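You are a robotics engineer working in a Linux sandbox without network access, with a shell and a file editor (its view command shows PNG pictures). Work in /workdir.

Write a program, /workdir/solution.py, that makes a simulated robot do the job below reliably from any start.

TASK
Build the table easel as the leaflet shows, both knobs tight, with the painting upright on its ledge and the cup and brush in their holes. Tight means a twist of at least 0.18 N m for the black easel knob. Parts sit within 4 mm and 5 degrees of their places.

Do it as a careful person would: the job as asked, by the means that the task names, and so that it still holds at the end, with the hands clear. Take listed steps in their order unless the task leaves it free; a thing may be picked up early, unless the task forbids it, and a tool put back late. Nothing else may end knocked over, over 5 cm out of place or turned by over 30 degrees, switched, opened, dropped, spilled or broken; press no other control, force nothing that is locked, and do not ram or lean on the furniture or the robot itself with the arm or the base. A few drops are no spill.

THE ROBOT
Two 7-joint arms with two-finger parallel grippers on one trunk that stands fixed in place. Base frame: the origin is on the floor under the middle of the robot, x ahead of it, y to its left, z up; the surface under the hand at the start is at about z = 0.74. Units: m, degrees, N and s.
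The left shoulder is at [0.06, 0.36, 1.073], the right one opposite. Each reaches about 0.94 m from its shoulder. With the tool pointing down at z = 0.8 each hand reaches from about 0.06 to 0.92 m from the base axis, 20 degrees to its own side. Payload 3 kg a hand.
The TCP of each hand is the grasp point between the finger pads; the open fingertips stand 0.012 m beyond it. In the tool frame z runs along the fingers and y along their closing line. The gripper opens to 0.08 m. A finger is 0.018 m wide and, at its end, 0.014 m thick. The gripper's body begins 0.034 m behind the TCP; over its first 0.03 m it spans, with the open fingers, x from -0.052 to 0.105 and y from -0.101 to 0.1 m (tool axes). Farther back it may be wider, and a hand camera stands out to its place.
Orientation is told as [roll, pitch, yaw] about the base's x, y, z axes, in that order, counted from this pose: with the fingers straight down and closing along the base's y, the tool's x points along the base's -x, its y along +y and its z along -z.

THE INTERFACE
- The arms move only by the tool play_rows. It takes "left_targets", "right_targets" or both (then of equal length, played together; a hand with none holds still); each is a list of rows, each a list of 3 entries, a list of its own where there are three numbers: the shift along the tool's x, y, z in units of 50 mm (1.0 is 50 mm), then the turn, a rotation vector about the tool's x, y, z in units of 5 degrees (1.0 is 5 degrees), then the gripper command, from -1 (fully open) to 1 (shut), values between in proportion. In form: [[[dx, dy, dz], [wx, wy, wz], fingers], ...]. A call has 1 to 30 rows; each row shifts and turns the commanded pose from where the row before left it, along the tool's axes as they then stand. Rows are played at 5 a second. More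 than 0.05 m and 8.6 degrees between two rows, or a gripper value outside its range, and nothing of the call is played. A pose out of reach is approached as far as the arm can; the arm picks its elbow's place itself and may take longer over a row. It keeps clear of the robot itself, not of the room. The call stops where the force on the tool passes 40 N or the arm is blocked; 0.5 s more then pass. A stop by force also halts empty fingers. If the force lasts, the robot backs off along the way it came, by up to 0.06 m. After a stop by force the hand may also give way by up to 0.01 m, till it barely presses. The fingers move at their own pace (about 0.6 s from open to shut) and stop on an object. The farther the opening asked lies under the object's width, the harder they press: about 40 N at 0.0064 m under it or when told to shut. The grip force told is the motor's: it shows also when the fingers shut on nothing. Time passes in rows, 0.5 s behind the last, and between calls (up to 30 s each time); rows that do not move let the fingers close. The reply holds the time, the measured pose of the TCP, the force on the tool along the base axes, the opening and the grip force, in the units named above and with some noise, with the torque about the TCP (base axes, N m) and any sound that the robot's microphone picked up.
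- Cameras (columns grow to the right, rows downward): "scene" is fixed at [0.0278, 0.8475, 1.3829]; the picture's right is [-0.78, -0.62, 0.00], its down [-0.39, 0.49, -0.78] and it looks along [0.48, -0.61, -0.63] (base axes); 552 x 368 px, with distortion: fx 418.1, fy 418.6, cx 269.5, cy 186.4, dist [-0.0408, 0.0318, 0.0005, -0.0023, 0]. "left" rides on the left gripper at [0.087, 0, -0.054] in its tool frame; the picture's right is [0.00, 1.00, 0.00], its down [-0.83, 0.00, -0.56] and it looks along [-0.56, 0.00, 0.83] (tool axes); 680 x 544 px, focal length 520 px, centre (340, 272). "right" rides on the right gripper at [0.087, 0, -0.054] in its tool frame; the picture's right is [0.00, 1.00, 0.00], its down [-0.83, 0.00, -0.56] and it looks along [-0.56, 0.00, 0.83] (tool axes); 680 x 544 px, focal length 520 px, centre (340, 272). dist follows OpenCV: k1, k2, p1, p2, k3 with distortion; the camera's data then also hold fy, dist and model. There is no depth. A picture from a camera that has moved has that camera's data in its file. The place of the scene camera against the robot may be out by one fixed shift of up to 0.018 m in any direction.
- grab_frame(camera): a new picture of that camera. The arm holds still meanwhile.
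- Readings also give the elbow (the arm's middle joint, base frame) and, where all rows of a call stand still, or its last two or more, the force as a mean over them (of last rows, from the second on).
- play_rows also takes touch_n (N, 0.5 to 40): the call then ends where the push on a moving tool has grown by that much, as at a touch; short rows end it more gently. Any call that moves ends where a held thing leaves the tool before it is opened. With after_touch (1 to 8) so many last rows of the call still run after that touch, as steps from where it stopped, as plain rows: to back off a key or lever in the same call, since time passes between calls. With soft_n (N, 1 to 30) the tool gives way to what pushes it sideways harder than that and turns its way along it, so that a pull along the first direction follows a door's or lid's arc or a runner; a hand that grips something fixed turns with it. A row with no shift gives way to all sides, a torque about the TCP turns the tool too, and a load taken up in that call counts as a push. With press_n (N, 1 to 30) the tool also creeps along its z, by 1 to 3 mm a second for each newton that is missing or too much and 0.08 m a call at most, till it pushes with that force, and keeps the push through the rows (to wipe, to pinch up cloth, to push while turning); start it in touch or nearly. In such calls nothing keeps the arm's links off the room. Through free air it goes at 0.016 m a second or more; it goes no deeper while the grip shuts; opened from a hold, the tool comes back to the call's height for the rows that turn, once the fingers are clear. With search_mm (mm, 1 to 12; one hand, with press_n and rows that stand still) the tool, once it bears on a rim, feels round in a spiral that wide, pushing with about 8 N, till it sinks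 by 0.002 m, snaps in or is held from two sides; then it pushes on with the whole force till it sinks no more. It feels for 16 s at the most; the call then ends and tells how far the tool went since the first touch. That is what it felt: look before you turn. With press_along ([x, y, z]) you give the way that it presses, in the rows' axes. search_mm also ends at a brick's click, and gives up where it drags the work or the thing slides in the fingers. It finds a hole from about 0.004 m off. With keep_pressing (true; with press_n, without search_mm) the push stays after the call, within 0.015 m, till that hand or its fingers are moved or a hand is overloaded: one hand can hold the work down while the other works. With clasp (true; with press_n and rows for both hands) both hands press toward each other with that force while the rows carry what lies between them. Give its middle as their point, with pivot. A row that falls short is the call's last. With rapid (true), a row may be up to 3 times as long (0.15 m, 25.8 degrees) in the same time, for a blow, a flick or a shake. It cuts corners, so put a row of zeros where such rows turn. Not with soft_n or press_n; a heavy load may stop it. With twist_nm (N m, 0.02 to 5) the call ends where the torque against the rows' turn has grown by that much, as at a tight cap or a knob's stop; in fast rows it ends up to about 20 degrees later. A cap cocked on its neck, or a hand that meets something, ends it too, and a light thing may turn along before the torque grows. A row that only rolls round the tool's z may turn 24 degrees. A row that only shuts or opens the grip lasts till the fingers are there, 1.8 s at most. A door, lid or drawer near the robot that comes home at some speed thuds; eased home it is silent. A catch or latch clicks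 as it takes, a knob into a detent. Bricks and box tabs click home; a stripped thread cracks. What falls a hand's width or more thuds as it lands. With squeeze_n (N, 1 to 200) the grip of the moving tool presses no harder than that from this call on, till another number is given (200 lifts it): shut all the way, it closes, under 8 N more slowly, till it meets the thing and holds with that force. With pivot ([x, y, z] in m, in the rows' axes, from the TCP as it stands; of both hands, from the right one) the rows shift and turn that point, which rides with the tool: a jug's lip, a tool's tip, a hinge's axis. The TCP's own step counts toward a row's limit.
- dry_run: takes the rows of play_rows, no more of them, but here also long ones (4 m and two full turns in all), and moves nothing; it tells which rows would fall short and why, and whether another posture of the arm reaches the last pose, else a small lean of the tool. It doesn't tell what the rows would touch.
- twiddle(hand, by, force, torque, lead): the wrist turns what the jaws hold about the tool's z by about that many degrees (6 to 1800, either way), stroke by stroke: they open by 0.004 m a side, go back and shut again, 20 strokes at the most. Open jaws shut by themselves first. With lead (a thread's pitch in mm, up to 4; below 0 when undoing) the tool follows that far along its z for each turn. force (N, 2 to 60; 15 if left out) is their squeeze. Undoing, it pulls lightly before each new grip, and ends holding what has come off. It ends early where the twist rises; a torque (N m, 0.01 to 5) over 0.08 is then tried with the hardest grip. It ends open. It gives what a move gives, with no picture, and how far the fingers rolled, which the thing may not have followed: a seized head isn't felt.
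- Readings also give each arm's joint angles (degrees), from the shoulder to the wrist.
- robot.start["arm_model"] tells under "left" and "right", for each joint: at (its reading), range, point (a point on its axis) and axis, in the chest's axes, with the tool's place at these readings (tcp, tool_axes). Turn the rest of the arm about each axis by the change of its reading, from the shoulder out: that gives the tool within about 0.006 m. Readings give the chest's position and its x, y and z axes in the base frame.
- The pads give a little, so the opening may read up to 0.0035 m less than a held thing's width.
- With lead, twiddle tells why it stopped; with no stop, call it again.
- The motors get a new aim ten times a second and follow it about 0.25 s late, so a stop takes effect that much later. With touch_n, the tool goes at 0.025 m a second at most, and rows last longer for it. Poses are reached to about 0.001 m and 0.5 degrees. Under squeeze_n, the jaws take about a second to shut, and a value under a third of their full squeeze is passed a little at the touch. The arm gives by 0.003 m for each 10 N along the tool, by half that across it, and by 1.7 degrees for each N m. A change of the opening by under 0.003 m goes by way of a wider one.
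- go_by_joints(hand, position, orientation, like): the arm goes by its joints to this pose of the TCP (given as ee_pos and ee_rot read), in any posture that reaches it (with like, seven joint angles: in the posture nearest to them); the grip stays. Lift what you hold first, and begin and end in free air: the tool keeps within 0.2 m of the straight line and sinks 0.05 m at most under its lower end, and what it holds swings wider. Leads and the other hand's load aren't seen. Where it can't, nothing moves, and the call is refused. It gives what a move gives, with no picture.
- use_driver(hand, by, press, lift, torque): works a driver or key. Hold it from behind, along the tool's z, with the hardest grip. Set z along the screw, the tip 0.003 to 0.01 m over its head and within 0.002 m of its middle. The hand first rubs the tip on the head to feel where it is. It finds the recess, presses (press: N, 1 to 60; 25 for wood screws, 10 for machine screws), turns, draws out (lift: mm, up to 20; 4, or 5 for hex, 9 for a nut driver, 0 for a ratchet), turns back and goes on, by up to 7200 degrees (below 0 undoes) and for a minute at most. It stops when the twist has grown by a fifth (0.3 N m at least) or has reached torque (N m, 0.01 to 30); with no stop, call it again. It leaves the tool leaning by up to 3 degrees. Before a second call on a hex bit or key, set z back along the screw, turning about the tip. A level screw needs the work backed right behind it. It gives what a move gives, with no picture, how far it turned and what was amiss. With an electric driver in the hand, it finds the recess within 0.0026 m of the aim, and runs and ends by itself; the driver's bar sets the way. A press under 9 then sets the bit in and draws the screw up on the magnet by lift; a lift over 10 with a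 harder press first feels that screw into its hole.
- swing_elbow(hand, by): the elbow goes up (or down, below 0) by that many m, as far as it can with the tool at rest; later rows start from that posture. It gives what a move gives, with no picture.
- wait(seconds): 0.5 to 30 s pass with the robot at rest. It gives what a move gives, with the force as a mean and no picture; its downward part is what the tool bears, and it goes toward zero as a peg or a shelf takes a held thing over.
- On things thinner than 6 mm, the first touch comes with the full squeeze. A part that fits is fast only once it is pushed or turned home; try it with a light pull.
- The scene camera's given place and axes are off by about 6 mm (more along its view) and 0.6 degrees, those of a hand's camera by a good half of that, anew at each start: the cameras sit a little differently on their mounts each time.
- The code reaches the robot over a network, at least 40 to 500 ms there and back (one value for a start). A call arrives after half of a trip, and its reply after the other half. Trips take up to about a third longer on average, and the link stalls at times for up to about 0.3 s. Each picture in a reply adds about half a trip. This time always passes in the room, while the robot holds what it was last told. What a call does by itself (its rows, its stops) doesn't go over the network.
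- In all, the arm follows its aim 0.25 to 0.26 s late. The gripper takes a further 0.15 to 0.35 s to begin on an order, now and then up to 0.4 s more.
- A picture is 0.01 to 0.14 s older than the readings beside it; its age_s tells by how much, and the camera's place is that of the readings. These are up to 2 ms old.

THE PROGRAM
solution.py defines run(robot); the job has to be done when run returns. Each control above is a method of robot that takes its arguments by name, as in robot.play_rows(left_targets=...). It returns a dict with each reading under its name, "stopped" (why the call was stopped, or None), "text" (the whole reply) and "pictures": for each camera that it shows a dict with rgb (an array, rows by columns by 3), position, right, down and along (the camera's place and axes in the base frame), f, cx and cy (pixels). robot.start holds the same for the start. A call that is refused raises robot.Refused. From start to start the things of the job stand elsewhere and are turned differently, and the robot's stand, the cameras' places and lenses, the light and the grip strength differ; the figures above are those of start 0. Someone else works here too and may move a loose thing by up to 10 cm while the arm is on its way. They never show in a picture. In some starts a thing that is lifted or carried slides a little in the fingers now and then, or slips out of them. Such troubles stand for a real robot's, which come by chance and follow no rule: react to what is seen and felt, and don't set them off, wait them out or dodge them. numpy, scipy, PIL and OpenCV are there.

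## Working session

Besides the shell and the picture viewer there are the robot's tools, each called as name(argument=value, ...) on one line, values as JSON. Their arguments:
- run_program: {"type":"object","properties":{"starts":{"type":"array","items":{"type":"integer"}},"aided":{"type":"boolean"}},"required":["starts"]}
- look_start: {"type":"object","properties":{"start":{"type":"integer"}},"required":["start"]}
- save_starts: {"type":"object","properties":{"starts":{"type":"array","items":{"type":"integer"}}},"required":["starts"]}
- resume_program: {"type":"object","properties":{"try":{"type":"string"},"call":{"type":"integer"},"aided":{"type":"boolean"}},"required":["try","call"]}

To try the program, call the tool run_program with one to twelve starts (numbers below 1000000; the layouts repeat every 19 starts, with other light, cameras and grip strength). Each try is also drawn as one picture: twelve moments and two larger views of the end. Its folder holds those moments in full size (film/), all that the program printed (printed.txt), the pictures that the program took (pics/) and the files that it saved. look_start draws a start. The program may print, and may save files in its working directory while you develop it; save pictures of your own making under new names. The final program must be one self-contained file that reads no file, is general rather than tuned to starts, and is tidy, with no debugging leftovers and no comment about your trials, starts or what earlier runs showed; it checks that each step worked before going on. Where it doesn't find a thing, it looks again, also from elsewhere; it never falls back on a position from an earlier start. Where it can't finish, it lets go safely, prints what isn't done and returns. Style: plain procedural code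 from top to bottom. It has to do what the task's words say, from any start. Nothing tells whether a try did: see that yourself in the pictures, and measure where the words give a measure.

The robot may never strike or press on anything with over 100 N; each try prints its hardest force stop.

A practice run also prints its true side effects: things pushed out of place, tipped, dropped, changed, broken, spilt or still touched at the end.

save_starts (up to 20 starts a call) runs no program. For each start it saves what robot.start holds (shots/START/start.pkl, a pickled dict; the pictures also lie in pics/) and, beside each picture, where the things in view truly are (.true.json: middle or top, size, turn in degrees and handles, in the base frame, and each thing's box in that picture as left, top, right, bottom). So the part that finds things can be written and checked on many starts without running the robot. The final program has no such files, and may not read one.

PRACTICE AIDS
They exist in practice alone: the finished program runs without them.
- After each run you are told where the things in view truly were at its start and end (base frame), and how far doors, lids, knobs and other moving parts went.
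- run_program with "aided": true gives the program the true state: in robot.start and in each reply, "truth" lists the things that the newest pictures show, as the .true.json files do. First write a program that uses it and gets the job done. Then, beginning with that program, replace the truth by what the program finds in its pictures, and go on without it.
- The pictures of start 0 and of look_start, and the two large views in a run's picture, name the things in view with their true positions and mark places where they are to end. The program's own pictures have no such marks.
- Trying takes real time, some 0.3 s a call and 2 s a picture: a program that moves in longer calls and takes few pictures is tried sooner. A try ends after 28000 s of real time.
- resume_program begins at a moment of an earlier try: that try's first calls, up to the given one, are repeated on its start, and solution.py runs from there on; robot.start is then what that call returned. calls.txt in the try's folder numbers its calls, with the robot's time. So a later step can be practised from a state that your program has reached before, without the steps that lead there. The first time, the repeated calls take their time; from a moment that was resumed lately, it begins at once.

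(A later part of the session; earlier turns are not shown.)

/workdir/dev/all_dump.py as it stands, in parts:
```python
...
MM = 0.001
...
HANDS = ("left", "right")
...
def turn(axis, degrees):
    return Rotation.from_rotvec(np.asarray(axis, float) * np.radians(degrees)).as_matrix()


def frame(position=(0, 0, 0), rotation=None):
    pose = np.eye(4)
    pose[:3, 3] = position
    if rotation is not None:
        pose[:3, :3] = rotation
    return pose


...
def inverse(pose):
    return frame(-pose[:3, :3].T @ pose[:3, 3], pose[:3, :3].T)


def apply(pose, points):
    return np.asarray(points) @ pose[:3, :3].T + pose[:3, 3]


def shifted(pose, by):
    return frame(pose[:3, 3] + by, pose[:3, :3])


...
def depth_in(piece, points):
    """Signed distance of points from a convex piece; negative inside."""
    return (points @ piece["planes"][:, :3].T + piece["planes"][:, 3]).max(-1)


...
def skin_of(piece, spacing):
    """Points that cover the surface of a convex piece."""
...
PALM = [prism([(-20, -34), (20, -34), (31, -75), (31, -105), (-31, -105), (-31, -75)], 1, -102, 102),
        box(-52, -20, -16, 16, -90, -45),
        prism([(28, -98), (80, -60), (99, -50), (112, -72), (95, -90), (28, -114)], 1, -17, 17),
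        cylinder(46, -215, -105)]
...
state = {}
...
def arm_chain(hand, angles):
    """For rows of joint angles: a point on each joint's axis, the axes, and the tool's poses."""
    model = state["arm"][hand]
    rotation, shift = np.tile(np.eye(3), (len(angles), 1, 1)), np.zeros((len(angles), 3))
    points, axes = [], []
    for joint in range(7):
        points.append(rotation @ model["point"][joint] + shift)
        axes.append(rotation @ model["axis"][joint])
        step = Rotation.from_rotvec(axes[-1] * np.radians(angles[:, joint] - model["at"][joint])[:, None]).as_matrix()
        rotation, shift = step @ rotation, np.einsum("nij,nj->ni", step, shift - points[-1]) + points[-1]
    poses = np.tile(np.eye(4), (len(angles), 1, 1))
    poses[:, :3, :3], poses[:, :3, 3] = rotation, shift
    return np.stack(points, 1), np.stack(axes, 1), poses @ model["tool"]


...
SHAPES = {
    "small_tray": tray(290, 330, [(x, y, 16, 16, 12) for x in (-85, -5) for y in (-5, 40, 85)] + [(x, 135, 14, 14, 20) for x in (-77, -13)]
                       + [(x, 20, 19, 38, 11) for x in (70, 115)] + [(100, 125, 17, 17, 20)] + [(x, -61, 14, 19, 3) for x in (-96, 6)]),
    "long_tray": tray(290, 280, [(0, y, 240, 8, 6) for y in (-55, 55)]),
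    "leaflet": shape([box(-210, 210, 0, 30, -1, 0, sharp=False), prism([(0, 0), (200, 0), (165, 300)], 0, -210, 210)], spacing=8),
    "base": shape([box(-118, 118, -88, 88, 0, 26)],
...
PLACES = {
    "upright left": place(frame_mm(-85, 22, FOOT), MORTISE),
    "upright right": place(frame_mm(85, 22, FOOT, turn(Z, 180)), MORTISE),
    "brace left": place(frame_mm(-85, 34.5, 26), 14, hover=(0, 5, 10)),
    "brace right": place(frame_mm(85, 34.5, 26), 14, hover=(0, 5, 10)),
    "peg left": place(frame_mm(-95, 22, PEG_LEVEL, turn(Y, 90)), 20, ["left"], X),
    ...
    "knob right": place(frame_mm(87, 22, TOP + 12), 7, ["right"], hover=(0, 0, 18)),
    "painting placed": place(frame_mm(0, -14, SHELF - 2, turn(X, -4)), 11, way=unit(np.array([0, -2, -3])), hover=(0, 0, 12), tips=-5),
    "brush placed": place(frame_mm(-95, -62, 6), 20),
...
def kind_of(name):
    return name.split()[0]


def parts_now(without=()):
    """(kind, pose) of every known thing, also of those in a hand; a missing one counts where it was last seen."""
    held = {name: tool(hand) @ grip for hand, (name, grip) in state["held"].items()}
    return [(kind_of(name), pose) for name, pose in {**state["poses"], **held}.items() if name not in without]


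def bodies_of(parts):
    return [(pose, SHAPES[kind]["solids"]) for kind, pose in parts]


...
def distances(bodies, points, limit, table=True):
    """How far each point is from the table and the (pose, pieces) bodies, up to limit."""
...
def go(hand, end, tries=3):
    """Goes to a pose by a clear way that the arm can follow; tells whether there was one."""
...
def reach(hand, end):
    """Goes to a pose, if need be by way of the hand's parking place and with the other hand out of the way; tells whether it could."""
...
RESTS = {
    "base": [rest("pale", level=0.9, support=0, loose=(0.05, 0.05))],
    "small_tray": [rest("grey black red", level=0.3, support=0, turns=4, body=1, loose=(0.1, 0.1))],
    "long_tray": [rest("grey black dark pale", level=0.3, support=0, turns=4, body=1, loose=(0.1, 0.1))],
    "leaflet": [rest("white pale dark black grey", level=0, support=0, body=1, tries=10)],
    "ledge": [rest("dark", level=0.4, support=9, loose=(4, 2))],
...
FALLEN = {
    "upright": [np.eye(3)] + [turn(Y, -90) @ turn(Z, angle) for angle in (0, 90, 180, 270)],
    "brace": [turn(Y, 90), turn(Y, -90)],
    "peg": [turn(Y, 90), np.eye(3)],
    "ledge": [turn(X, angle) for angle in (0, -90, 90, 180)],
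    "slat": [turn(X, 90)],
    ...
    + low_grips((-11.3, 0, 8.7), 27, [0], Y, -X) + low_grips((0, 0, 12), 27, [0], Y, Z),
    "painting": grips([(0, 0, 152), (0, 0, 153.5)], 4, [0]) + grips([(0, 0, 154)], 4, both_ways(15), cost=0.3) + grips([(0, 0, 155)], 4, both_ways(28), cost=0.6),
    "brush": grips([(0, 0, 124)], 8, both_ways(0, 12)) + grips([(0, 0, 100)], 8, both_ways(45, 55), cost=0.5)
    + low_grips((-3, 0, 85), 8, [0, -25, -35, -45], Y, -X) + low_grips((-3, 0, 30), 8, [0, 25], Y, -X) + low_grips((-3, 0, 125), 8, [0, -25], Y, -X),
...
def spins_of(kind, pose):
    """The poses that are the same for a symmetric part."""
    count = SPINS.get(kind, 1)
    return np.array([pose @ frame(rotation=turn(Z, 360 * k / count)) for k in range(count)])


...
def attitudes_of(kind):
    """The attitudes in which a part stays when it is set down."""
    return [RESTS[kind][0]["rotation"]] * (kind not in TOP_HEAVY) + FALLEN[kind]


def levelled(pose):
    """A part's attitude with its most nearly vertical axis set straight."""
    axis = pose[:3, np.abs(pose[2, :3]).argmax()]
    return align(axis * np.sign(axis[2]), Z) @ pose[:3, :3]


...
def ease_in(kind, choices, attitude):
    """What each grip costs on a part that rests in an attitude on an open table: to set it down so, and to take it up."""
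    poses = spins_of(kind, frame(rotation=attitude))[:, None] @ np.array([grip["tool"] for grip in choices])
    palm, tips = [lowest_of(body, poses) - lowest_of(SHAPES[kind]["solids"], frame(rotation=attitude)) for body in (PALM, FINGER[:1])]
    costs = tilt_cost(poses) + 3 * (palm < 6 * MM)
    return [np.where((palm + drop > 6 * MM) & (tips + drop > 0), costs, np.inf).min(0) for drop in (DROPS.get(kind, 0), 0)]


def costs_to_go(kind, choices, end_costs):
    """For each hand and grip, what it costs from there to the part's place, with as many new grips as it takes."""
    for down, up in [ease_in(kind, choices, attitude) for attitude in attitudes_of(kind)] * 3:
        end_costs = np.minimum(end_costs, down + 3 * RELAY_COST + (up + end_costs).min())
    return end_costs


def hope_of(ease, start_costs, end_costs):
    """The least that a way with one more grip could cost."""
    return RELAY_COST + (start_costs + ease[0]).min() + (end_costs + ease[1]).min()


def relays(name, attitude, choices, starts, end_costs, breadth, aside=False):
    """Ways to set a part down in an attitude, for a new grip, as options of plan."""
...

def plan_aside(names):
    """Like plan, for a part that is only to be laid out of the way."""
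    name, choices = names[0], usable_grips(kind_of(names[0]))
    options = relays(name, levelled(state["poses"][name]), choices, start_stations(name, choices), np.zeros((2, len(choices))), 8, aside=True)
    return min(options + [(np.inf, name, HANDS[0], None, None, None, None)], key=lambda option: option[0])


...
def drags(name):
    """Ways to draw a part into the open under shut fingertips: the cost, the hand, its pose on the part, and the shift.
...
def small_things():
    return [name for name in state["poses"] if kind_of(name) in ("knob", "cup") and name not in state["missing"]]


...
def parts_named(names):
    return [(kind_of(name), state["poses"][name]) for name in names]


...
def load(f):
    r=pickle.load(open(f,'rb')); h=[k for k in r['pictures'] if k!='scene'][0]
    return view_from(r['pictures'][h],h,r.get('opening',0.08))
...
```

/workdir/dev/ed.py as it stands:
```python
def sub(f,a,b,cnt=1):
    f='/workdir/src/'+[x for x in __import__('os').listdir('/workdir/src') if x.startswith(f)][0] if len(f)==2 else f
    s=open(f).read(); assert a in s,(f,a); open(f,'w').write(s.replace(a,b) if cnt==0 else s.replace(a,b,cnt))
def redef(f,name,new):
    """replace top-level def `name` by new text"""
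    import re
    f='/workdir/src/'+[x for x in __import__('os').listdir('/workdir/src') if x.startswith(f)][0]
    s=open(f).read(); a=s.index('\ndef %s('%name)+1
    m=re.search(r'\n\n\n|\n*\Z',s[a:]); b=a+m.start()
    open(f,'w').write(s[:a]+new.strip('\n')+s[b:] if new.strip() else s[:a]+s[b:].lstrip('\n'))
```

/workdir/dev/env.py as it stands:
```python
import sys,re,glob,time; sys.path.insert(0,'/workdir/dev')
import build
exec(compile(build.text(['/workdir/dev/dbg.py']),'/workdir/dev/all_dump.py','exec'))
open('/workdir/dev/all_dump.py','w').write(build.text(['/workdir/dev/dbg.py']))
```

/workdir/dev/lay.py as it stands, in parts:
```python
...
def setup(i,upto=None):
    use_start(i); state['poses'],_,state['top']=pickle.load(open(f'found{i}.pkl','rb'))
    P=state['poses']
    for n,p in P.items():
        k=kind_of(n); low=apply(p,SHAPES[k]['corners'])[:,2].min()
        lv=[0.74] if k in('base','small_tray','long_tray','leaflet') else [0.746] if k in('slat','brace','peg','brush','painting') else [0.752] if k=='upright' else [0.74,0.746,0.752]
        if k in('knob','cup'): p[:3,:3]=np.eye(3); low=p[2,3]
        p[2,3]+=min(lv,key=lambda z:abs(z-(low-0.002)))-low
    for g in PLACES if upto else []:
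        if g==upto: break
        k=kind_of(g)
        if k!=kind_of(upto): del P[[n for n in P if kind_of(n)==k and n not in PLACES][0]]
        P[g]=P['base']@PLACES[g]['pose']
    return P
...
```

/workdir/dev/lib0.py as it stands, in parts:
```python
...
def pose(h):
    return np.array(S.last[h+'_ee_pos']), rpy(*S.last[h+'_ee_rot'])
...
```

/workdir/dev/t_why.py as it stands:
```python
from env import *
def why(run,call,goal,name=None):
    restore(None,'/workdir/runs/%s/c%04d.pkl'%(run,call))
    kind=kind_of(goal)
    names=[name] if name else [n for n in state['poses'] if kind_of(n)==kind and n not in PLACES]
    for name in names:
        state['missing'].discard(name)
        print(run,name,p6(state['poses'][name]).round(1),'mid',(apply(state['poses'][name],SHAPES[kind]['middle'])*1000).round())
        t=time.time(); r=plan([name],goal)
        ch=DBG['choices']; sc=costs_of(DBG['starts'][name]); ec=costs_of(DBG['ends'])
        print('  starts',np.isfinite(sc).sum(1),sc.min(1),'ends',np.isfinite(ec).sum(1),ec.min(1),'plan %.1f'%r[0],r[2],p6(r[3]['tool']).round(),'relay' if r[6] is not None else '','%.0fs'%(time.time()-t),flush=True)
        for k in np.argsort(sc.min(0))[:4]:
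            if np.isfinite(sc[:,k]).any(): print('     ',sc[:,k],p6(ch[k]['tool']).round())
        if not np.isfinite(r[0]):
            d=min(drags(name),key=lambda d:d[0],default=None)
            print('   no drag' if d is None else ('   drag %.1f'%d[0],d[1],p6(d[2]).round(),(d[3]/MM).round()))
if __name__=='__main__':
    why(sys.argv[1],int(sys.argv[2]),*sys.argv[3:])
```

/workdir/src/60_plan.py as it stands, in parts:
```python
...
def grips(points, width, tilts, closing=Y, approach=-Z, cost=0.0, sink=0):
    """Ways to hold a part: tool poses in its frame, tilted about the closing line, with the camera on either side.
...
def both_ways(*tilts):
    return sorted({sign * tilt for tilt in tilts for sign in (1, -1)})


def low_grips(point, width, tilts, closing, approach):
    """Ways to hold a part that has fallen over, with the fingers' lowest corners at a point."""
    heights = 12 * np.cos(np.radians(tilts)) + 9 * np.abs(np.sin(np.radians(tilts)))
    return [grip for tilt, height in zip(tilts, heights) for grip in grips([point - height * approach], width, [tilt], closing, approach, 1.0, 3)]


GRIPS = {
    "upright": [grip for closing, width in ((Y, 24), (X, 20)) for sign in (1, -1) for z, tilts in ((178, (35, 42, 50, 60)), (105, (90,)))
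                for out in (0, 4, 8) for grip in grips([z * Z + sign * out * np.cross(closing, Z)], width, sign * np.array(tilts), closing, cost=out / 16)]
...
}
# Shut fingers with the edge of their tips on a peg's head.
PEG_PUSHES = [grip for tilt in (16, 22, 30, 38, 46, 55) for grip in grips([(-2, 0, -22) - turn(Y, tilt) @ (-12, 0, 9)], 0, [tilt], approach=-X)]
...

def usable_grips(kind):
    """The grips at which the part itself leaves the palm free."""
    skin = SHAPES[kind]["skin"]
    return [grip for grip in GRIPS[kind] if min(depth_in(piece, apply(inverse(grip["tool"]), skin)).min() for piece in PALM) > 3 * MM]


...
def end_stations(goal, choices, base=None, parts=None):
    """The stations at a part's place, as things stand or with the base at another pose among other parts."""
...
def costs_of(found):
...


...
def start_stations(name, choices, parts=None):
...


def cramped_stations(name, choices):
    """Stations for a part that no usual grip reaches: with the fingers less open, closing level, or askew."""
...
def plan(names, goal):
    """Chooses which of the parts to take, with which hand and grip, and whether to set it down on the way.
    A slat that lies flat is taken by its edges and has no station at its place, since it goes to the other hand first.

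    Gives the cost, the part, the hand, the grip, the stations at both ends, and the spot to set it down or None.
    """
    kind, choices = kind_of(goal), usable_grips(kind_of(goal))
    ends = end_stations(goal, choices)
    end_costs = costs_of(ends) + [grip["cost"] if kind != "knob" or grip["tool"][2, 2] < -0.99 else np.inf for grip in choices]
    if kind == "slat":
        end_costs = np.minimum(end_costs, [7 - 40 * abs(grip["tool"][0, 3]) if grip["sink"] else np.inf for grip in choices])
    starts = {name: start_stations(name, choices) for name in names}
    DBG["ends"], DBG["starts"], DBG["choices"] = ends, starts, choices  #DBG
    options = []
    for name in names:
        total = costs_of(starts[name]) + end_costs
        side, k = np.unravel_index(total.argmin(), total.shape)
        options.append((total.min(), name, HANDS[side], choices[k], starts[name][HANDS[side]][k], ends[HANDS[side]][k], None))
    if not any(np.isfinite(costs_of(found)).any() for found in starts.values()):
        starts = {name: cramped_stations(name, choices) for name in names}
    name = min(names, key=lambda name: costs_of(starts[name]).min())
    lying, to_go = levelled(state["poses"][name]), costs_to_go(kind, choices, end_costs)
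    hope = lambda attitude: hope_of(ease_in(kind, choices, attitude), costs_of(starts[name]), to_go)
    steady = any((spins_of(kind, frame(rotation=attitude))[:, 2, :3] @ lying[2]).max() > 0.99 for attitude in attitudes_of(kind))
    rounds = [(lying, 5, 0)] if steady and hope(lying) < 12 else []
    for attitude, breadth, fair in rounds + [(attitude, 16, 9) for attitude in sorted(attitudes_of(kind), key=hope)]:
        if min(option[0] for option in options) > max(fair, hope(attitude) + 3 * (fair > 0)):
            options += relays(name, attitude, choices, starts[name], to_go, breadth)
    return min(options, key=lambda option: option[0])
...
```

```bash
cd /workdir/dev; cat t_fall.py; cat t_find.py | head -40
```

```text
from lay import *
def tl(P): return -1 if P is None else np.degrees(np.arccos(np.clip(-P[2,2],-1,1)))
rng=np.random.default_rng(int(sys.argv[1]))
CASES=[('brace right',0),('brace left',1),('slat low',0),('slat high',0),('knob left',1),('knob right',2),('brush placed',0),('cup placed',1),('cup placed',2),('peg left',1),('rail placed',1),('upright left',2)]
for i in map(int,sys.argv[2:]):
  for goal,att in CASES:
    P=setup(i,goal); k=kind_of(goal); t=time.time()
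    names=[n for n in P if kind_of(n)==k and n not in PLACES]; name=names[0]
    for n in names[1:]: del P[n]
    R=FALLEN[k][att]; m=SHAPES[k]
    a,b=P[name][:3,3].copy(),P['base'][:3,3]
    for _ in range(200):
        xy=a+(b-a)*rng.uniform(0,1)+rng.normal(size=3)*0.05
        Rr=turn(Z,rng.uniform(0,360))@R; pose=frame(xy-Rr@m['middle'],Rr); pose[2,3]+=0.74-apply(pose,m['corners'])[:,2].min()
        if distances(bodies_of(parts_now([name])),apply(pose,m['skin']),0.01,False).min()>0.002: break
    P[name]=pose; out=''
    for leg in range(6):
        c,name,hand,grip,s,e,spot=plan([name],goal)
        if not np.isfinite(c):
            d=min(drags(name),key=lambda d:d[0],default=None)
            if d is None: out+=' FAIL'; break
            out+=' | drag %.1f %s'%(d[0],(d[3][:2]*1000).round()); P[name]=shifted(P[name],d[3]); continue
        out+=' | %.1f %s w%.0f %.1f/t%.0f>%.1f/t%.0f'%(c,hand[0],grip['width']*1000,s[0],tl(s[1]),e[0],tl(e[1]))+' d%.0f'%(e[3]*1e3)*int(e[3]>0)
        if spot is None: out+=' HANDOVER'*(not np.isfinite(e[0])); break
        P[name]=spot
    print(i,goal[:7],att,(xy[:2]*100).round(),out,'%.0fs'%(time.time()-t),flush=True)
from env import *
import os,ast
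def events(pat):
    out=[]
    for f in sorted(glob.glob('/workdir/runs/%s/dev.txt'%pat)):
        d=os.path.dirname(f); ck=None; seen=set()
        for l in open(f):
            m=re.match(r'== call (\d+)',l)
            if m: ck=int(m[1])
            m=re.match(r'    find (\D+(?: \d)?) (\d\.\d\d) (\[[^\]]*\]|None) (\[.*\]) (\[[\d, ]*\])$',l.rstrip())
            if m and ck and m[1]!='base' and len(ast.literal_eval(m[5])):
                out.append((d,ck,m[1],float(m[2]),m[3],ast.literal_eval(m[4]),ast.literal_eval(m[5])))
    return out
def setup_event(e):
    d,ck,name,val,old,truth,ids=e
    restore(None,d+'/c%04d.pkl'%ck); views=[loadv(d+'/v%03d.pkl'%i,True) for i in ids]
    state['poses']=dict(views[0]['poses']); state['tried']={}; state['missing'].add(name)
    return views
if __name__=='__main__':
    E=events(sys.argv[1]); only=[int(a) for a in sys.argv[2:] if a.isdigit()]; kinds=[a for a in sys.argv[2:] if not a.isdigit()]
    ims=[]; last=None
    for k,e in enumerate(E):
        d,ck,name,val,old,truth,ids=e; kind=kind_of(name)
        key=(d,name,len(ids)>3,str(truth)[:14]); 
        if only and k not in only or kinds and kind not in kinds or not only and key in [(x[0],x[2],len(x[6])>3,str(x[5])[:14]) for x in E[:k]]: continue
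        views=setup_event(e); t=time.time()
        pose,value=search_fallen(name,views); t=time.time()-t
        mid=apply(pose,SHAPES[kind]['middle']) if pose is not None else np.zeros(3)
        err=min([(np.linalg.norm(mid-c)*1000,tl,c) for c,y,tl in truth] or [(-1,0,0)])
        c=max(DBG['cands'],key=lambda c:max(c[0],0)**.5*c[1])
        print(k,d[-11:],name,len(ids),'val %.2f (ev %.2f q %.2f)'%(value,*c[:2]),(mid*1000).round(),'tilt %.0f'%(np.degrees(np.arccos(pose[2,2])) if pose is not None else 0),'| err %.0f tilt %d'%err[:2],'| old %.2f  %.1fs'%(val,t),flush=True)
        if pose is not None:
            known=parts_now([name,*state['missing']]); v=max(views,key=lambda v:len(visible_edges(v,[(kind,pose)],known)[0]))
            im=draw(v,[(kind,pose)],known,crop=True,size=260); cv2.putText(im,'%d %.2f'%(k,value),(3,16),0,0.6,(0,255,255),2); ims.append(im)
    sheet(ims,7,'/workdir/dev/a.png')
```

```bash
cd /workdir/dev; export OMP_NUM_THREADS=1 OPENBLAS_NUM_THREADS=1; python3 - <<'EOF'
from ed import *
sub('60','''GRIPS = {
    "upright"''','''def bar_grips(middle, axis, places, sides):
    """Ways to hold a bar anywhere along it; sides are the approach, the width across it and how far (mm) past the middle the fingers go."""
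    return [grip for place in places for approach, width, past in sides
            for grip in low_grips(middle + place * axis + past * approach, width, both_ways(0, 20, 40), np.cross(axis, approach), approach)]


GRIPS = {
    "upright"''')
sub('60','''# Shut fingers with the edge''','''# For a part that lies where the usual grips do not reach.
SPARE_GRIPS = {
    "upright": bar_grips(0 * Z, Z, range(12, 198, 22), [(sign * way, width, 2) for sign in (1, -1) for way, width in ((X, 24), (Y, 20))]),
    "slat": bar_grips(19.5 * Z, X, both_ways(0, 26, 52, 72, 79), [(-Y, 39, 1), (-Z, 6, -8)]),
    "rail": bar_grips(6 * Z, X, both_ways(0, 25, 50, 72, 95), [(-Z, 28, 1), (Z, 28, 1), (-Y, 12, -2)]),
    "ledge": bar_grips(17 * Y + 34 * Z, X, both_ways(0, 30, 55), [(-Z, 8, 12)]),
    "brush": bar_grips(0 * Z, Z, range(8, 140, 16), [(-X, 8, 2)]),
    "painting": bar_grips(150 * Z, X, both_ways(0, 20, 42), [(-Z, 4, 9)]),
}
# Shut fingers with the edge''')
redef('60','usable_grips','''
def usable_grips(kind, grips=GRIPS):
    """The grips at which the part itself leaves the palm free."""
    skin = SHAPES[kind]["skin"]
    return [grip for grip in grips.get(kind, []) if min(depth_in(piece, apply(inverse(grip["tool"]), skin)).min() for piece in PALM) > 3 * MM]
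''')
sub('60','def usable_grips(kind, grips=GRIPS)','def usable_grips(kind, known=GRIPS)'); sub('60','for grip in grips.get(kind','for grip in known.get(kind')
sub('60','''    ends = end_stations(goal, choices)
    end_costs = costs_of(ends) + [grip["cost"] if kind != "knob" or grip["tool"][2, 2] < -0.99 else np.inf for grip in choices]
    if kind == "slat":
        end_costs = np.minimum(end_costs, [7 - 40 * abs(grip["tool"][0, 3]) if grip["sink"] else np.inf for grip in choices])
    starts = {name: start_stations(name, choices) for name in names}
''','''    starts = {name: start_stations(name, choices) for name in names}
    if min(costs_of(found).min() for found in starts.values()) > 5:
        choices += usable_grips(kind, SPARE_GRIPS)
        starts = {name: cramped_stations(name, choices) for name in names}
    ends = end_stations(goal, choices)
    end_costs = costs_of(ends) + [np.inf if kind in ("knob", "upright") and not sure_grip(kind, grip) else grip["cost"] for grip in choices]
    if kind == "slat":
        end_costs = np.minimum(end_costs, [7 - 40 * min(0.065, abs(grip["tool"][0, 3])) if grip["width"] > 0.02 else np.inf for grip in choices])
''')
sub('60','''    if not any(np.isfinite(costs_of(found)).any() for found in starts.values()):
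        starts = {name: cramped_stations(name, choices) for name in names}
    name = min''','''    name = min''')
EOF
sed -n '/^def plan(/,/^def drawn_back/p' ../src/60_plan.py
```

```text
def plan(names, goal):
    """Chooses which of the parts to take, with which hand and grip, and whether to set it down on the way.
    A slat that lies flat is taken by its edges and has no station at its place, since it goes to the other hand first.

    Gives the cost, the part, the hand, the grip, the stations at both ends, and the spot to set it down or None.
    """
    kind, choices = kind_of(goal), usable_grips(kind_of(goal))
    starts = {name: start_stations(name, choices) for name in names}
    if min(costs_of(found).min() for found in starts.values()) > 5:
        choices += usable_grips(kind, SPARE_GRIPS)
        starts = {name: cramped_stations(name, choices) for name in names}
    ends = end_stations(goal, choices)
    end_costs = costs_of(ends) + [np.inf if kind in ("knob", "upright") and not sure_grip(kind, grip) else grip["cost"] for grip in choices]
    if kind == "slat":
        end_costs = np.minimum(end_costs, [7 - 40 * min(0.065, abs(grip["tool"][0, 3])) if grip["width"] > 0.02 else np.inf for grip in choices])
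    DBG["ends"], DBG["starts"], DBG["choices"] = ends, starts, choices  #DBG
    options = []
    for name in names:
        total = costs_of(starts[name]) + end_costs
        side, k = np.unravel_index(total.argmin(), total.shape)
        options.append((total.min(), name, HANDS[side], choices[k], starts[name][HANDS[side]][k], ends[HANDS[side]][k], None))
    name = min(names, key=lambda name: costs_of(starts[name]).min())
    lying, to_go = levelled(state["poses"][name]), costs_to_go(kind, choices, end_costs)
    hope = lambda attitude: hope_of(ease_in(kind, choices, attitude), costs_of(starts[name]), to_go)
    steady = any((spins_of(kind, frame(rotation=attitude))[:, 2, :3] @ lying[2]).max() > 0.99 for attitude in attitudes_of(kind))
    rounds = [(lying, 5, 0)] if steady and hope(lying) < 12 else []
    for attitude, breadth, fair in rounds + [(attitude, 16, 9) for attitude in sorted(attitudes_of(kind), key=hope)]:
        if min(option[0] for option in options) > max(fair, hope(attitude) + 3 * (fair > 0)):
            options += relays(name, attitude, choices, starts[name], to_go, breadth)
    return min(options, key=lambda option: option[0])


def drawn_back(poses, by):
```

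```bash
cd /workdir/dev; export OMP_NUM_THREADS=1 OPENBLAS_NUM_THREADS=1; python3 - <<'EOF'
from ed import *
redef('60','plan','''
def plan(names, goal):
    """Chooses which of the parts to take, with which hand and grip, and whether to set it down on the way.
    A slat that lies flat is taken by its edges and has no station at its place, since it goes to the other hand first.

    Gives the cost, the part, the hand, the grip, the stations at both ends, and the spot to set it down or None.
    """
    kind, choices = kind_of(goal), usable_grips(kind_of(goal))
    ends = end_stations(goal, choices)
    end_costs = costs_of(ends) + [grip["cost"] if kind != "knob" or grip["tool"][2, 2] < -0.99 else np.inf for grip in choices]
    if kind == "slat":
        end_costs = np.minimum(end_costs, [7 - 40 * abs(grip["tool"][0, 3]) if grip["sink"] else np.inf for grip in choices])
    starts = {name: start_stations(name, choices) for name in names}
    if not any(np.isfinite(costs_of(found)).any() for found in starts.values()):
        starts = {name: cramped_stations(name, choices) for name in names}
    DBG["ends"], DBG["starts"], DBG["choices"] = ends, starts, choices  #DBG
    options = []
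    for name in names:
        total = costs_of(starts[name]) + end_costs
        side, k = np.unravel_index(total.argmin(), total.shape)
        options.append((total.min(), name, HANDS[side], choices[k], starts[name][HANDS[side]][k], ends[HANDS[side]][k], None))
    name = min(names, key=lambda name: costs_of(starts[name]).min())
    lying, to_go = levelled(state["poses"][name]), costs_to_go(kind, choices, end_costs)
    hope = lambda attitude: hope_of(ease_in(kind, choices, attitude), costs_of(starts[name]), to_go)
    steady = any(likeness(name, attitude, lying) > 0.99 for attitude in attitudes_of(kind))
    rounds = [(lying, 5, 0)] if steady and hope(lying) < 12 else []
    for attitude, breadth, fair in rounds + [(attitude, 16, 9) for attitude in sorted(attitudes_of(kind), key=hope)]:
        if min(option[0] for option in options) > max(fair, hope(attitude) + 3 * (fair > 0)):
            options += relays(name, attitude, choices, starts[name], to_go, breadth)
    for name in names:
        if not np.isfinite(min(option[0] for option in options)):
            options += rescues(name)
    return min(options, key=lambda option: option[0])
''')
sub('60','''def plan_aside(names):''','''def likeness(name, attitude, pose):
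    """The cosine of the angle by which a part at a pose has to be tipped to rest in an attitude."""
    return (spins_of(kind_of(name), frame(rotation=attitude))[:, 2, :3] @ pose[2, :3]).max()


def rescues(name):
    """Ways to take a part by a spare grip, only to lay it out in the open, as options of plan."""
    choices = usable_grips(kind_of(name), SPARE_GRIPS)
    if not choices:
        return []
    attitude = max(attitudes_of(kind_of(name)), key=lambda attitude: likeness(name, attitude, state["poses"][name]))
    return relays(name, attitude, choices, cramped_stations(name, choices), np.zeros((2, len(choices))), 16)


def plan_aside(names):''')
sub('60','''    "painting": bar_grips(150 * Z, X, both_ways(0, 20, 42), [(-Z, 4, 9)]),
''','')
sub('60','''grips([(0, 0, 155)], 4, both_ways(28), cost=0.6),''','''grips([(0, 0, 155)], 4, both_ways(28), cost=0.6)
    + [grip for sign in (1, -1) for grip in grips([(sign * 42, 0, 149)], 4, sign * np.array([0, 25, 45]), cost=2.0)],''')
EOF
cat > t_mc.py <<'EOF'
from lay import *
def tl(P): return -1 if P is None else np.degrees(np.arccos(np.clip(-P[2,2],-1,1)))
FINE={k:np.vstack([skin_of(p,3*MM if k not in('ledge','painting') else 5*MM) for p in SHAPES[k]['solids']]) for k in FALLEN}
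def settle_part(name,xy,R,rng):
    k=kind_of(name); m=SHAPES[k]; com=FINE[k].mean(0); pts=FINE[k]-com; size=np.linalg.norm(pts,axis=1).max()
    bodies=[(p,s) for (kk,_),(p,s) in zip(parts_now([name]),bodies_of(parts_now([name])))]
    def free(C,Rs):
        return distances(bodies,pts@Rs.transpose(0,2,1)+C[:,None],0.002).min(1)>-0.0002
    zs=np.arange(1.15,0.73,-0.002); C=np.array([(*xy,z) for z in zs]); f=np.r_[free(C,np.repeat(R[None],len(zs),0)),False]
    c=C[max(0,f.argmin()-1)]
    for s in np.r_[np.full(70,0.005),np.geomspace(0.005,0.0004,50)]:
        d=rng.normal(size=(14,6))*s*rng.uniform(0.2,1,(14,1)); d[:,:2]*=0.6
        Rs=Rotation.from_rotvec(d[:,3:]/size*1.5).as_matrix()@R
        low=(pts@R.T)[:,2]; piv=(pts@R.T)[rng.choice(np.nonzero(distances(bodies,pts@R.T+c,0.01)<=max(0.0015,distances(bodies,pts@R.T+c,0.01).min()+1e-4))[0],14)]
        C=c+d[:,:3]; C[:7]=c+piv[:7]-np.einsum('nij,nj->ni',Rs[:7]@R.T,piv[:7])+0.1*d[:7,:3]
        ok=free(C,Rs)&(C[:,2]<c[2]-0.15*np.linalg.norm(C[:,:2]-c[:2],axis=1))
        if ok.any(): j=np.where(ok,C[:,2],9).argmin(); c,R=C[j],Rs[j]
    return frame(c-R@com,R)
def make(i,goal,rng):
    P=setup(i,goal); k=kind_of(goal); state['margin']=3*MM
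    P['base']=BASES.get(i,P['base'])
    for g in PLACES:
        if g in P: P[g]=P['base']@PLACES[g]['pose']
    names=[n for n in P if kind_of(n)==k and n not in PLACES]; done=sum(kind_of(g)==k for g in P if g in PLACES)
    for n in names[:done]: del P[n]
    name=names[done]
    for n in small_things():
        if n not in PLACES and n!=name and distances(bodies_of(parts_named(['base'])),apply(P[n],SHAPES[kind_of(n)]['skin']),0.02,False).min()<0.005: P[n]=frame((0.5,-0.55,0.74))
    a,b=apply(P[name],SHAPES[k]['middle']),(P['base']@PLACES[goal]['pose'])[:3,3]
    xy=(a+(b-a)*rng.uniform(0,1)+rng.normal(size=3)*0.03)[:2]
    R=turn(Z,rng.uniform(0,360))@Rotation.from_rotvec(rng.normal(size=3)*(0.3 if k in('ledge','rail','cup') else 0.7)).as_matrix()@RESTS[k][0]['rotation']
    P[name]=settle_part(name,xy,R,rng)
    for n in names[done+1:]: state['missing'].add(n)
    return name
def recover(name,goal):
    P=state['poses']; out=''
    for leg in range(7):
        c,name,hand,grip,s,e,spot=plan([name],goal)
        if not np.isfinite(c):
            d=min(drags(name),key=lambda d:d[0],default=None)
            if d is None: return out+' FAIL'
            out+=' | drag %.1f %s'%(d[0],(d[3][:2]*1000).round()); P[name]=shifted(P[name],d[3]); continue
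        out+=' | %.1f %s%s w%.0f %.1f/t%.0f>%.1f/t%.0f'%(c,hand[0],'*'*any(grip is g for g in SPARE_GRIPS.get(kind_of(name),[])),grip['width']*1000,s[0],tl(s[1]),e[0],tl(e[1]))+' d%.0f'%(e[3]*1e3)*int(e[3]>0)
        if spot is None: return out+' HANDOVER'*(not np.isfinite(e[0]))
        P[name]=spot
    return out+' LOOP FAIL'
PUSH={0:(-9,24),2:(30,-3),3:(-63,15),7:(-63,15),8:(30,3),9:(-37,16),12:(-32,15),13:(-40,20),15:(-65,5),18:(-44,24)}
BASES={i:shifted(pickle.load(open(f'found{i}.pkl','rb'))[0]['base'],np.r_[d,0]*MM) for i,d in PUSH.items()}
GOALS=[g for g in PLACES if g!='painting placed']
def case(n):
    rng=np.random.default_rng(n); i=int(rng.integers(19)); goal=GOALS[n%len(GOALS)]
    import os
    f='/tmp/mc%d.pkl'%n
    if os.path.exists(f): setup(i); name,state['poses'],state['missing']=pickle.load(open(f,'rb')); state['margin']=3*MM
    else: name=make(i,goal,rng); pickle.dump((name,state['poses'],state['missing']),open(f,'wb'))
    return i,goal,name
if __name__=='__main__':
    ns=range(int(sys.argv[2]),int(sys.argv[3])) if sys.argv[1]=='r' else map(int,sys.argv[1:])
    for n in ns:
        t=time.time(); i,goal,name=case(n); p=state['poses'][name]; t1=time.time()
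        print(n,i,goal[:9],(apply(p,SHAPES[kind_of(name)]['middle'])*1000).round().astype(int),p[2,:3].round(1),recover(name,goal),'%.0f+%.0fs'%(t1-t,time.time()-t1),flush=True)
EOF
python3 t_why.py 049_start1 277 'upright left'; python3 t_why.py 049_start15 203 'upright right' 'upright 1'; python3 t_why.py 049_start0 758 'slat middle'; (timeout 200 python3 t_mc.py r 0 15 > o1.txt & timeout 200 python3 t_mc.py r 15 30 > o2.txt; wait); cat o1.txt o2.txt
```

```text
049_start1 upright 2 [ 795.5  162.9  750.6 -113.7   89.7  -16.1] mid [781. 270. 750.]
  starts [0 0] [inf inf] ends [58 25] [0.12 0.  ] plan inf left [  0.   0. 178. 180. -42. 180.]  1s
   no drag
049_start15 upright 1 [ 591.4   69.6  780.6 -161.1  -82.6 -104.9] mid [599. -38. 767.]
  starts [0 0] [inf inf] ends [50 36] [0. 0.] plan 3.5 left [ 10.   0.  12. 180.  90.   0.] relay 1s
049_start0 slat 1 [469.2  -1.8 749.6 -71.   -0.3 -89.4] mid [488.  -2. 756.]
  starts [0 0] [inf inf] ends [296  86] [0.16 3.21] plan inf left [-15.   0.  33. 180.  32. 180.]  2s
('   drag 9.7', 'left', array([488.,  -2., 773., 180.,   0., 150.]), array([  0., -30.,   0.]))
049_start0 slat 2 [567.8  -9.3 748.5  59.5  -0.1 -90.1] mid [551.  -9. 758.]
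  starts [0 0] [inf inf] ends [296  86] [0.16 3.21] plan inf left [-15.   0.  33. 180.  32. 180.]  2s
('   drag 9.8', 'left', array([551.,  -9., 772., 180.,   0., 180.]), array([ -0., -25.,   0.]))
0 16 upright l [488 547 785] [ 0.9  0.4 -0. ]  | 5.7 l w24 4.5/t53>0.7/t42 1+0s
1 8 upright r [635 226 776] [ 1.  0. -0.]  | 6.5 l w24 0.4/t30>0.4/t30 | 2.7 r w24 0.6/t40>1.6/t50 0+2s
2 15 brace lef [ 595 -197  768] [0.6 0.  0.8]  | 10.7 l w10 4.3/t34>0.9/t0 | 3.0 l w10 0.7/t29>2.1/t29 1+2s
3 15 brace rig [ 612 -179  759] [ 0.2 -0.6 -0.8]  | drag 10.9 [-13.  15.] | drag 10.6 [  3. -20.] | drag 10.8 [ 7. 19.] | drag 10.6 [ -7. -19.] | drag 10.8 [ 7. 19.] | drag 10.6 [ -7. -19.] | drag 10.8 [ 7. 19.] LOOP FAIL 1+3s
4 13 peg left [661  62 747] [-0.9 -0.3 -0. ]  | 4.8 r w14 0.7/t1>0.0/t0 | 1.5 l w14 0.2/t20>1.0/t36 0+1s
5 12 peg right [486  99 773] [-1.  -0.3 -0. ]  FAIL 0+4s
6 8 ledge pla [397 401 773] [ 0.1 -0.3  0.9]  | 3.6 r w6 2.6/t20>0.0/t0 0+0s
7 17 slat low [512  86 797] [-0.7 -0.7 -0. ]  | 4.6 l w39 0.2/t23>inf/t-1 HANDOVER 0+1s
8 13 slat midd [542 116 761] [-0.1 -0.9 -0.3]  | 10.7 l w39 5.3/t34>inf/t-1 HANDOVER 0+2s
9 8 slat high [530  57 763] [-0.   0.8  0.7]  FAIL 1+1s
10 14 rail plac [611 304 765] [-0.1 -0.   1. ]  | 0.0 l w28 0.0/t7>0.0/t0 0+0s
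11 2 knob left [383 139 829] [0. 0. 1.]  | 10.5 l w27 2.1/t60>3.6/t60 d18 | 1.3 l w27 0.5/t0>0.8/t0 0+2s
12 11 knob righ [551  90 779] [ 0.3  1.  -0. ]  | 8.6 l w27 3.9/t45>1.1/t45 | 0.0 l w27 0.0/t0>0.0/t0 0+2s
13 17 brush pla [510  64 786] [-0.3  0.7 -0.6]  | 6.0 l w8 1.6/t63>3.4/t65 0+3s
14 2 cup place [ 537 -281  763] [ 0. -0.  1.]  | 0.5 r w40 0.2/t20>0.3/t20 1+1s
15 17 upright l [394 195 769] [ 1.  -0.1 -0.2]  | 4.5 r w24 2.5/t42>1.5/t60 1+0s
16 10 upright r [474 262 788] [0.9 0.3 0.3]  | 7.4 r w24 0.1/t19>0.4/t30 | 2.1 r w24 0.6/t40>1.0/t50 1+1s
17 14 brace lef [ 551 -231  751] [-1. -0. -0.]  | 24.1 r w47 3.6/t0>1.1/t0 | 12.1 r w45 3.6/t45>1.0/t45 | 4.1 l w10 0.1/t15>2.5/t15 1+4s
18 16 brace rig [614  58 750] [-1.  -0.   0.2]  | 22.4 l w45 2.3/t8>1.2/t22 | 12.8 l w45 2.1/t45>4.2/t45 d24 | 3.1 l w10 1.7/t55>1.3/t55 0+3s
19 11 peg left [530 150 773] [-1.   0.3 -0. ]  | drag 8.5 [ 36. -35.] | 9.0 l w14 2.7/t30>1.3/t30 | 1.5 r w14 0.2/t20>1.0/t36 0+5s
20 16 peg right [574  50 747] [-0.3 -1.  -0. ]  | drag 10.6 [-5. 29.] | drag 1.5 [-138.  -26.] | 3.4 l w14 2.1/t20>1.0/t36 0+4s
21 5 ledge pla [481 303 774] [0.1 0.2 1. ]  | 3.8 l w6 2.8/t13>0.0/t0 0+1s
22 14 slat low [524 -90 756] [0.  1.  0.2]  | 7.5 l w39 3.1/t31>inf/t-1 HANDOVER 1+1s
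23 0 slat midd [603 103 749] [0.  0.9 0.3]  | drag 15.0 [-25.   2.] | drag 13.1 [-50.   4.] | drag 10.8 [-50.   4.] | drag 10.1 [-30.   3.] | drag 10.5 [50. -4.] | drag 10.3 [-50.   4.] | drag 10.5 [50. -4.] LOOP FAIL 1+14s
24 7 slat high [625 -47 769] [-0.  -0.2  1. ]  | 3.4 l w6 0.3/t24>2.0/t20 d12 1+2s
25 9 rail plac [656 316 756] [-0. -0.  1.]  | 1.7 l w28 0.8/t30>0.4/t30 1+0s
26 16 knob left [382 229 747] [ 0. -0.  1.]  | 5.9 r w27 2.1/t15>0.1/t15 | 0.1 r w27 0.1/t0>0.0/t0 0+2s
27 0 knob righ [512 149 773] [ 0. -0.  1.]  | 4.2 r w27 0.1/t15>0.1/t15 | 0.5 l w27 0.5/t0>0.0/t0 0+4s
28 12 brush pla [468 185 770] [ 1.  -0.2 -0. ]  FAIL 0+8s
29 17 cup place [ 515 -103  763] [-0.  0.  1.]  | 0.6 r w40 0.2/t20>0.5/t20 1+2s
```

```bash
cd /workdir && grep -A4 RECHECK runs/049_start*/dev.txt | cut -c1-220 | head -80; wc -l src/*.py
```

```text
runs/049_start0/dev.txt:RECHECK
runs/049_start0/dev.txt-    swing 13 -> 4 [-0.54  0.71  0.09  0.02 -0.19  0.01]
runs/049_start0/dev.txt-    twiddle 1.0 the twist at the wrist rose to the torque asked for  F [1.31 0.27 0.6 ] T [-0.03 -0.01 -0.  ] w42.2 STOP
runs/049_start0/dev.txt-    view 204 49 doubt 0.39
runs/049_start0/dev.txt-    view 205 48 doubt 0.25
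--
runs/049_start10/dev.txt:RECHECK
runs/049_start10/dev.txt-    twiddle 0.0 the twist at the wrist rose to the torque asked for  F [0.31 0.07 0.9 ] T [0.03 0.03 0.  ] w41.1 STOP
runs/049_start10/dev.txt-    view 182 56 doubt 0.42
runs/049_start10/dev.txt-    RESYNC right 0.0061163949353961015 0.0033827871431306306
runs/049_start10/dev.txt-    view 183 55 doubt 0.25
--
runs/049_start16/dev.txt:RECHECK
runs/049_start16/dev.txt-    twiddle 1.0 the twist at the wrist rose to the torque asked for  F [-0.19  0.41  0.1 ] T [ 0.01  0.02 -0.04] w42.2 STOP
runs/049_start16/dev.txt-    view 173 49 doubt 0.42
runs/049_start16/dev.txt-    view 174 48 doubt 0.25
runs/049_start16/dev.txt-    look_at painting 0.96 [-1.12  2.98  0.29 -0.08 -0.01 -0.22]
--
runs/049_start3/dev.txt:RECHECK
runs/049_start3/dev.txt-    twiddle 1.0 the twist at the wrist rose to the torque asked for  F [-0.12 -0.19 -1.3 ] T [ 0.05 -0.02  0.01] w42.1 STOP
runs/049_start3/dev.txt-    view 178 51 doubt 0.41
runs/049_start3/dev.txt-    view 179 50 doubt 0.24
runs/049_start3/dev.txt-    look_at painting 0.92 [ 0.24 -0.04 -0.39 -0.16  0.23 -0.1 ]
--
runs/049_start5/dev.txt:RECHECK
runs/049_start5/dev.txt-    twiddle 1.0 the twist at the wrist rose to the torque asked for  F [ 0.78 -0.69 -0.2 ] T [-0.01 -0.02  0.04] w41.2 STOP
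runs/049_start5/dev.txt-    view 175 53 doubt 0.42
runs/049_start5/dev.txt-    view 176 52 doubt 0.25
runs/049_start5/dev.txt-    look_at painting 0.97 [-0.3   1.01 -0.27 -0.15 -0.05  0.12]
--
runs/049_start7/dev.txt:RECHECK
runs/049_start7/dev.txt-    twiddle 0.0 the twist at the wrist rose to the torque asked for  F [ 0.19 -0.12  0.  ] T [-0.02 -0.01 -0.01] w41.0 STOP
runs/049_start7/dev.txt-    view 182 47 doubt 0.40
runs/049_start7/dev.txt-    view 183 46 doubt 0.24
runs/049_start7/dev.txt-    look_at painting 0.95 [-8.53  2.6  -0.54  0.01 -0.05 -0.71]
--
runs/049_start9/dev.txt:RECHECK
runs/049_start9/dev.txt-    swing 24 -> 5 [ 0.19  0.63  0.19  0.12 -0.06 -0.18]
runs/049_start9/dev.txt-    twiddle 1.0 the twist at the wrist rose to the torque asked for  F [ 0.12 -0.19 -0.8 ] T [-0.    0.03 -0.01] w42.1 STOP
runs/049_start9/dev.txt-    view 157 51 doubt 0.73
runs/049_start9/dev.txt-    RESYNC right 0.008901803980237651 0.34866754241721487
   164 src/10_geometry.py
    87 src/15_hand.py
    76 src/20_kit.py
   213 src/30_fit.py
    66 src/32_colour.py
   112 src/35_room.py
   255 src/40_motion.py
   153 src/50_find.py
   141 src/55_fallen.py
   477 src/60_plan.py
   249 src/70_see.py
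   474 src/80_work.py
   190 src/90_run.py
  2657 total
```

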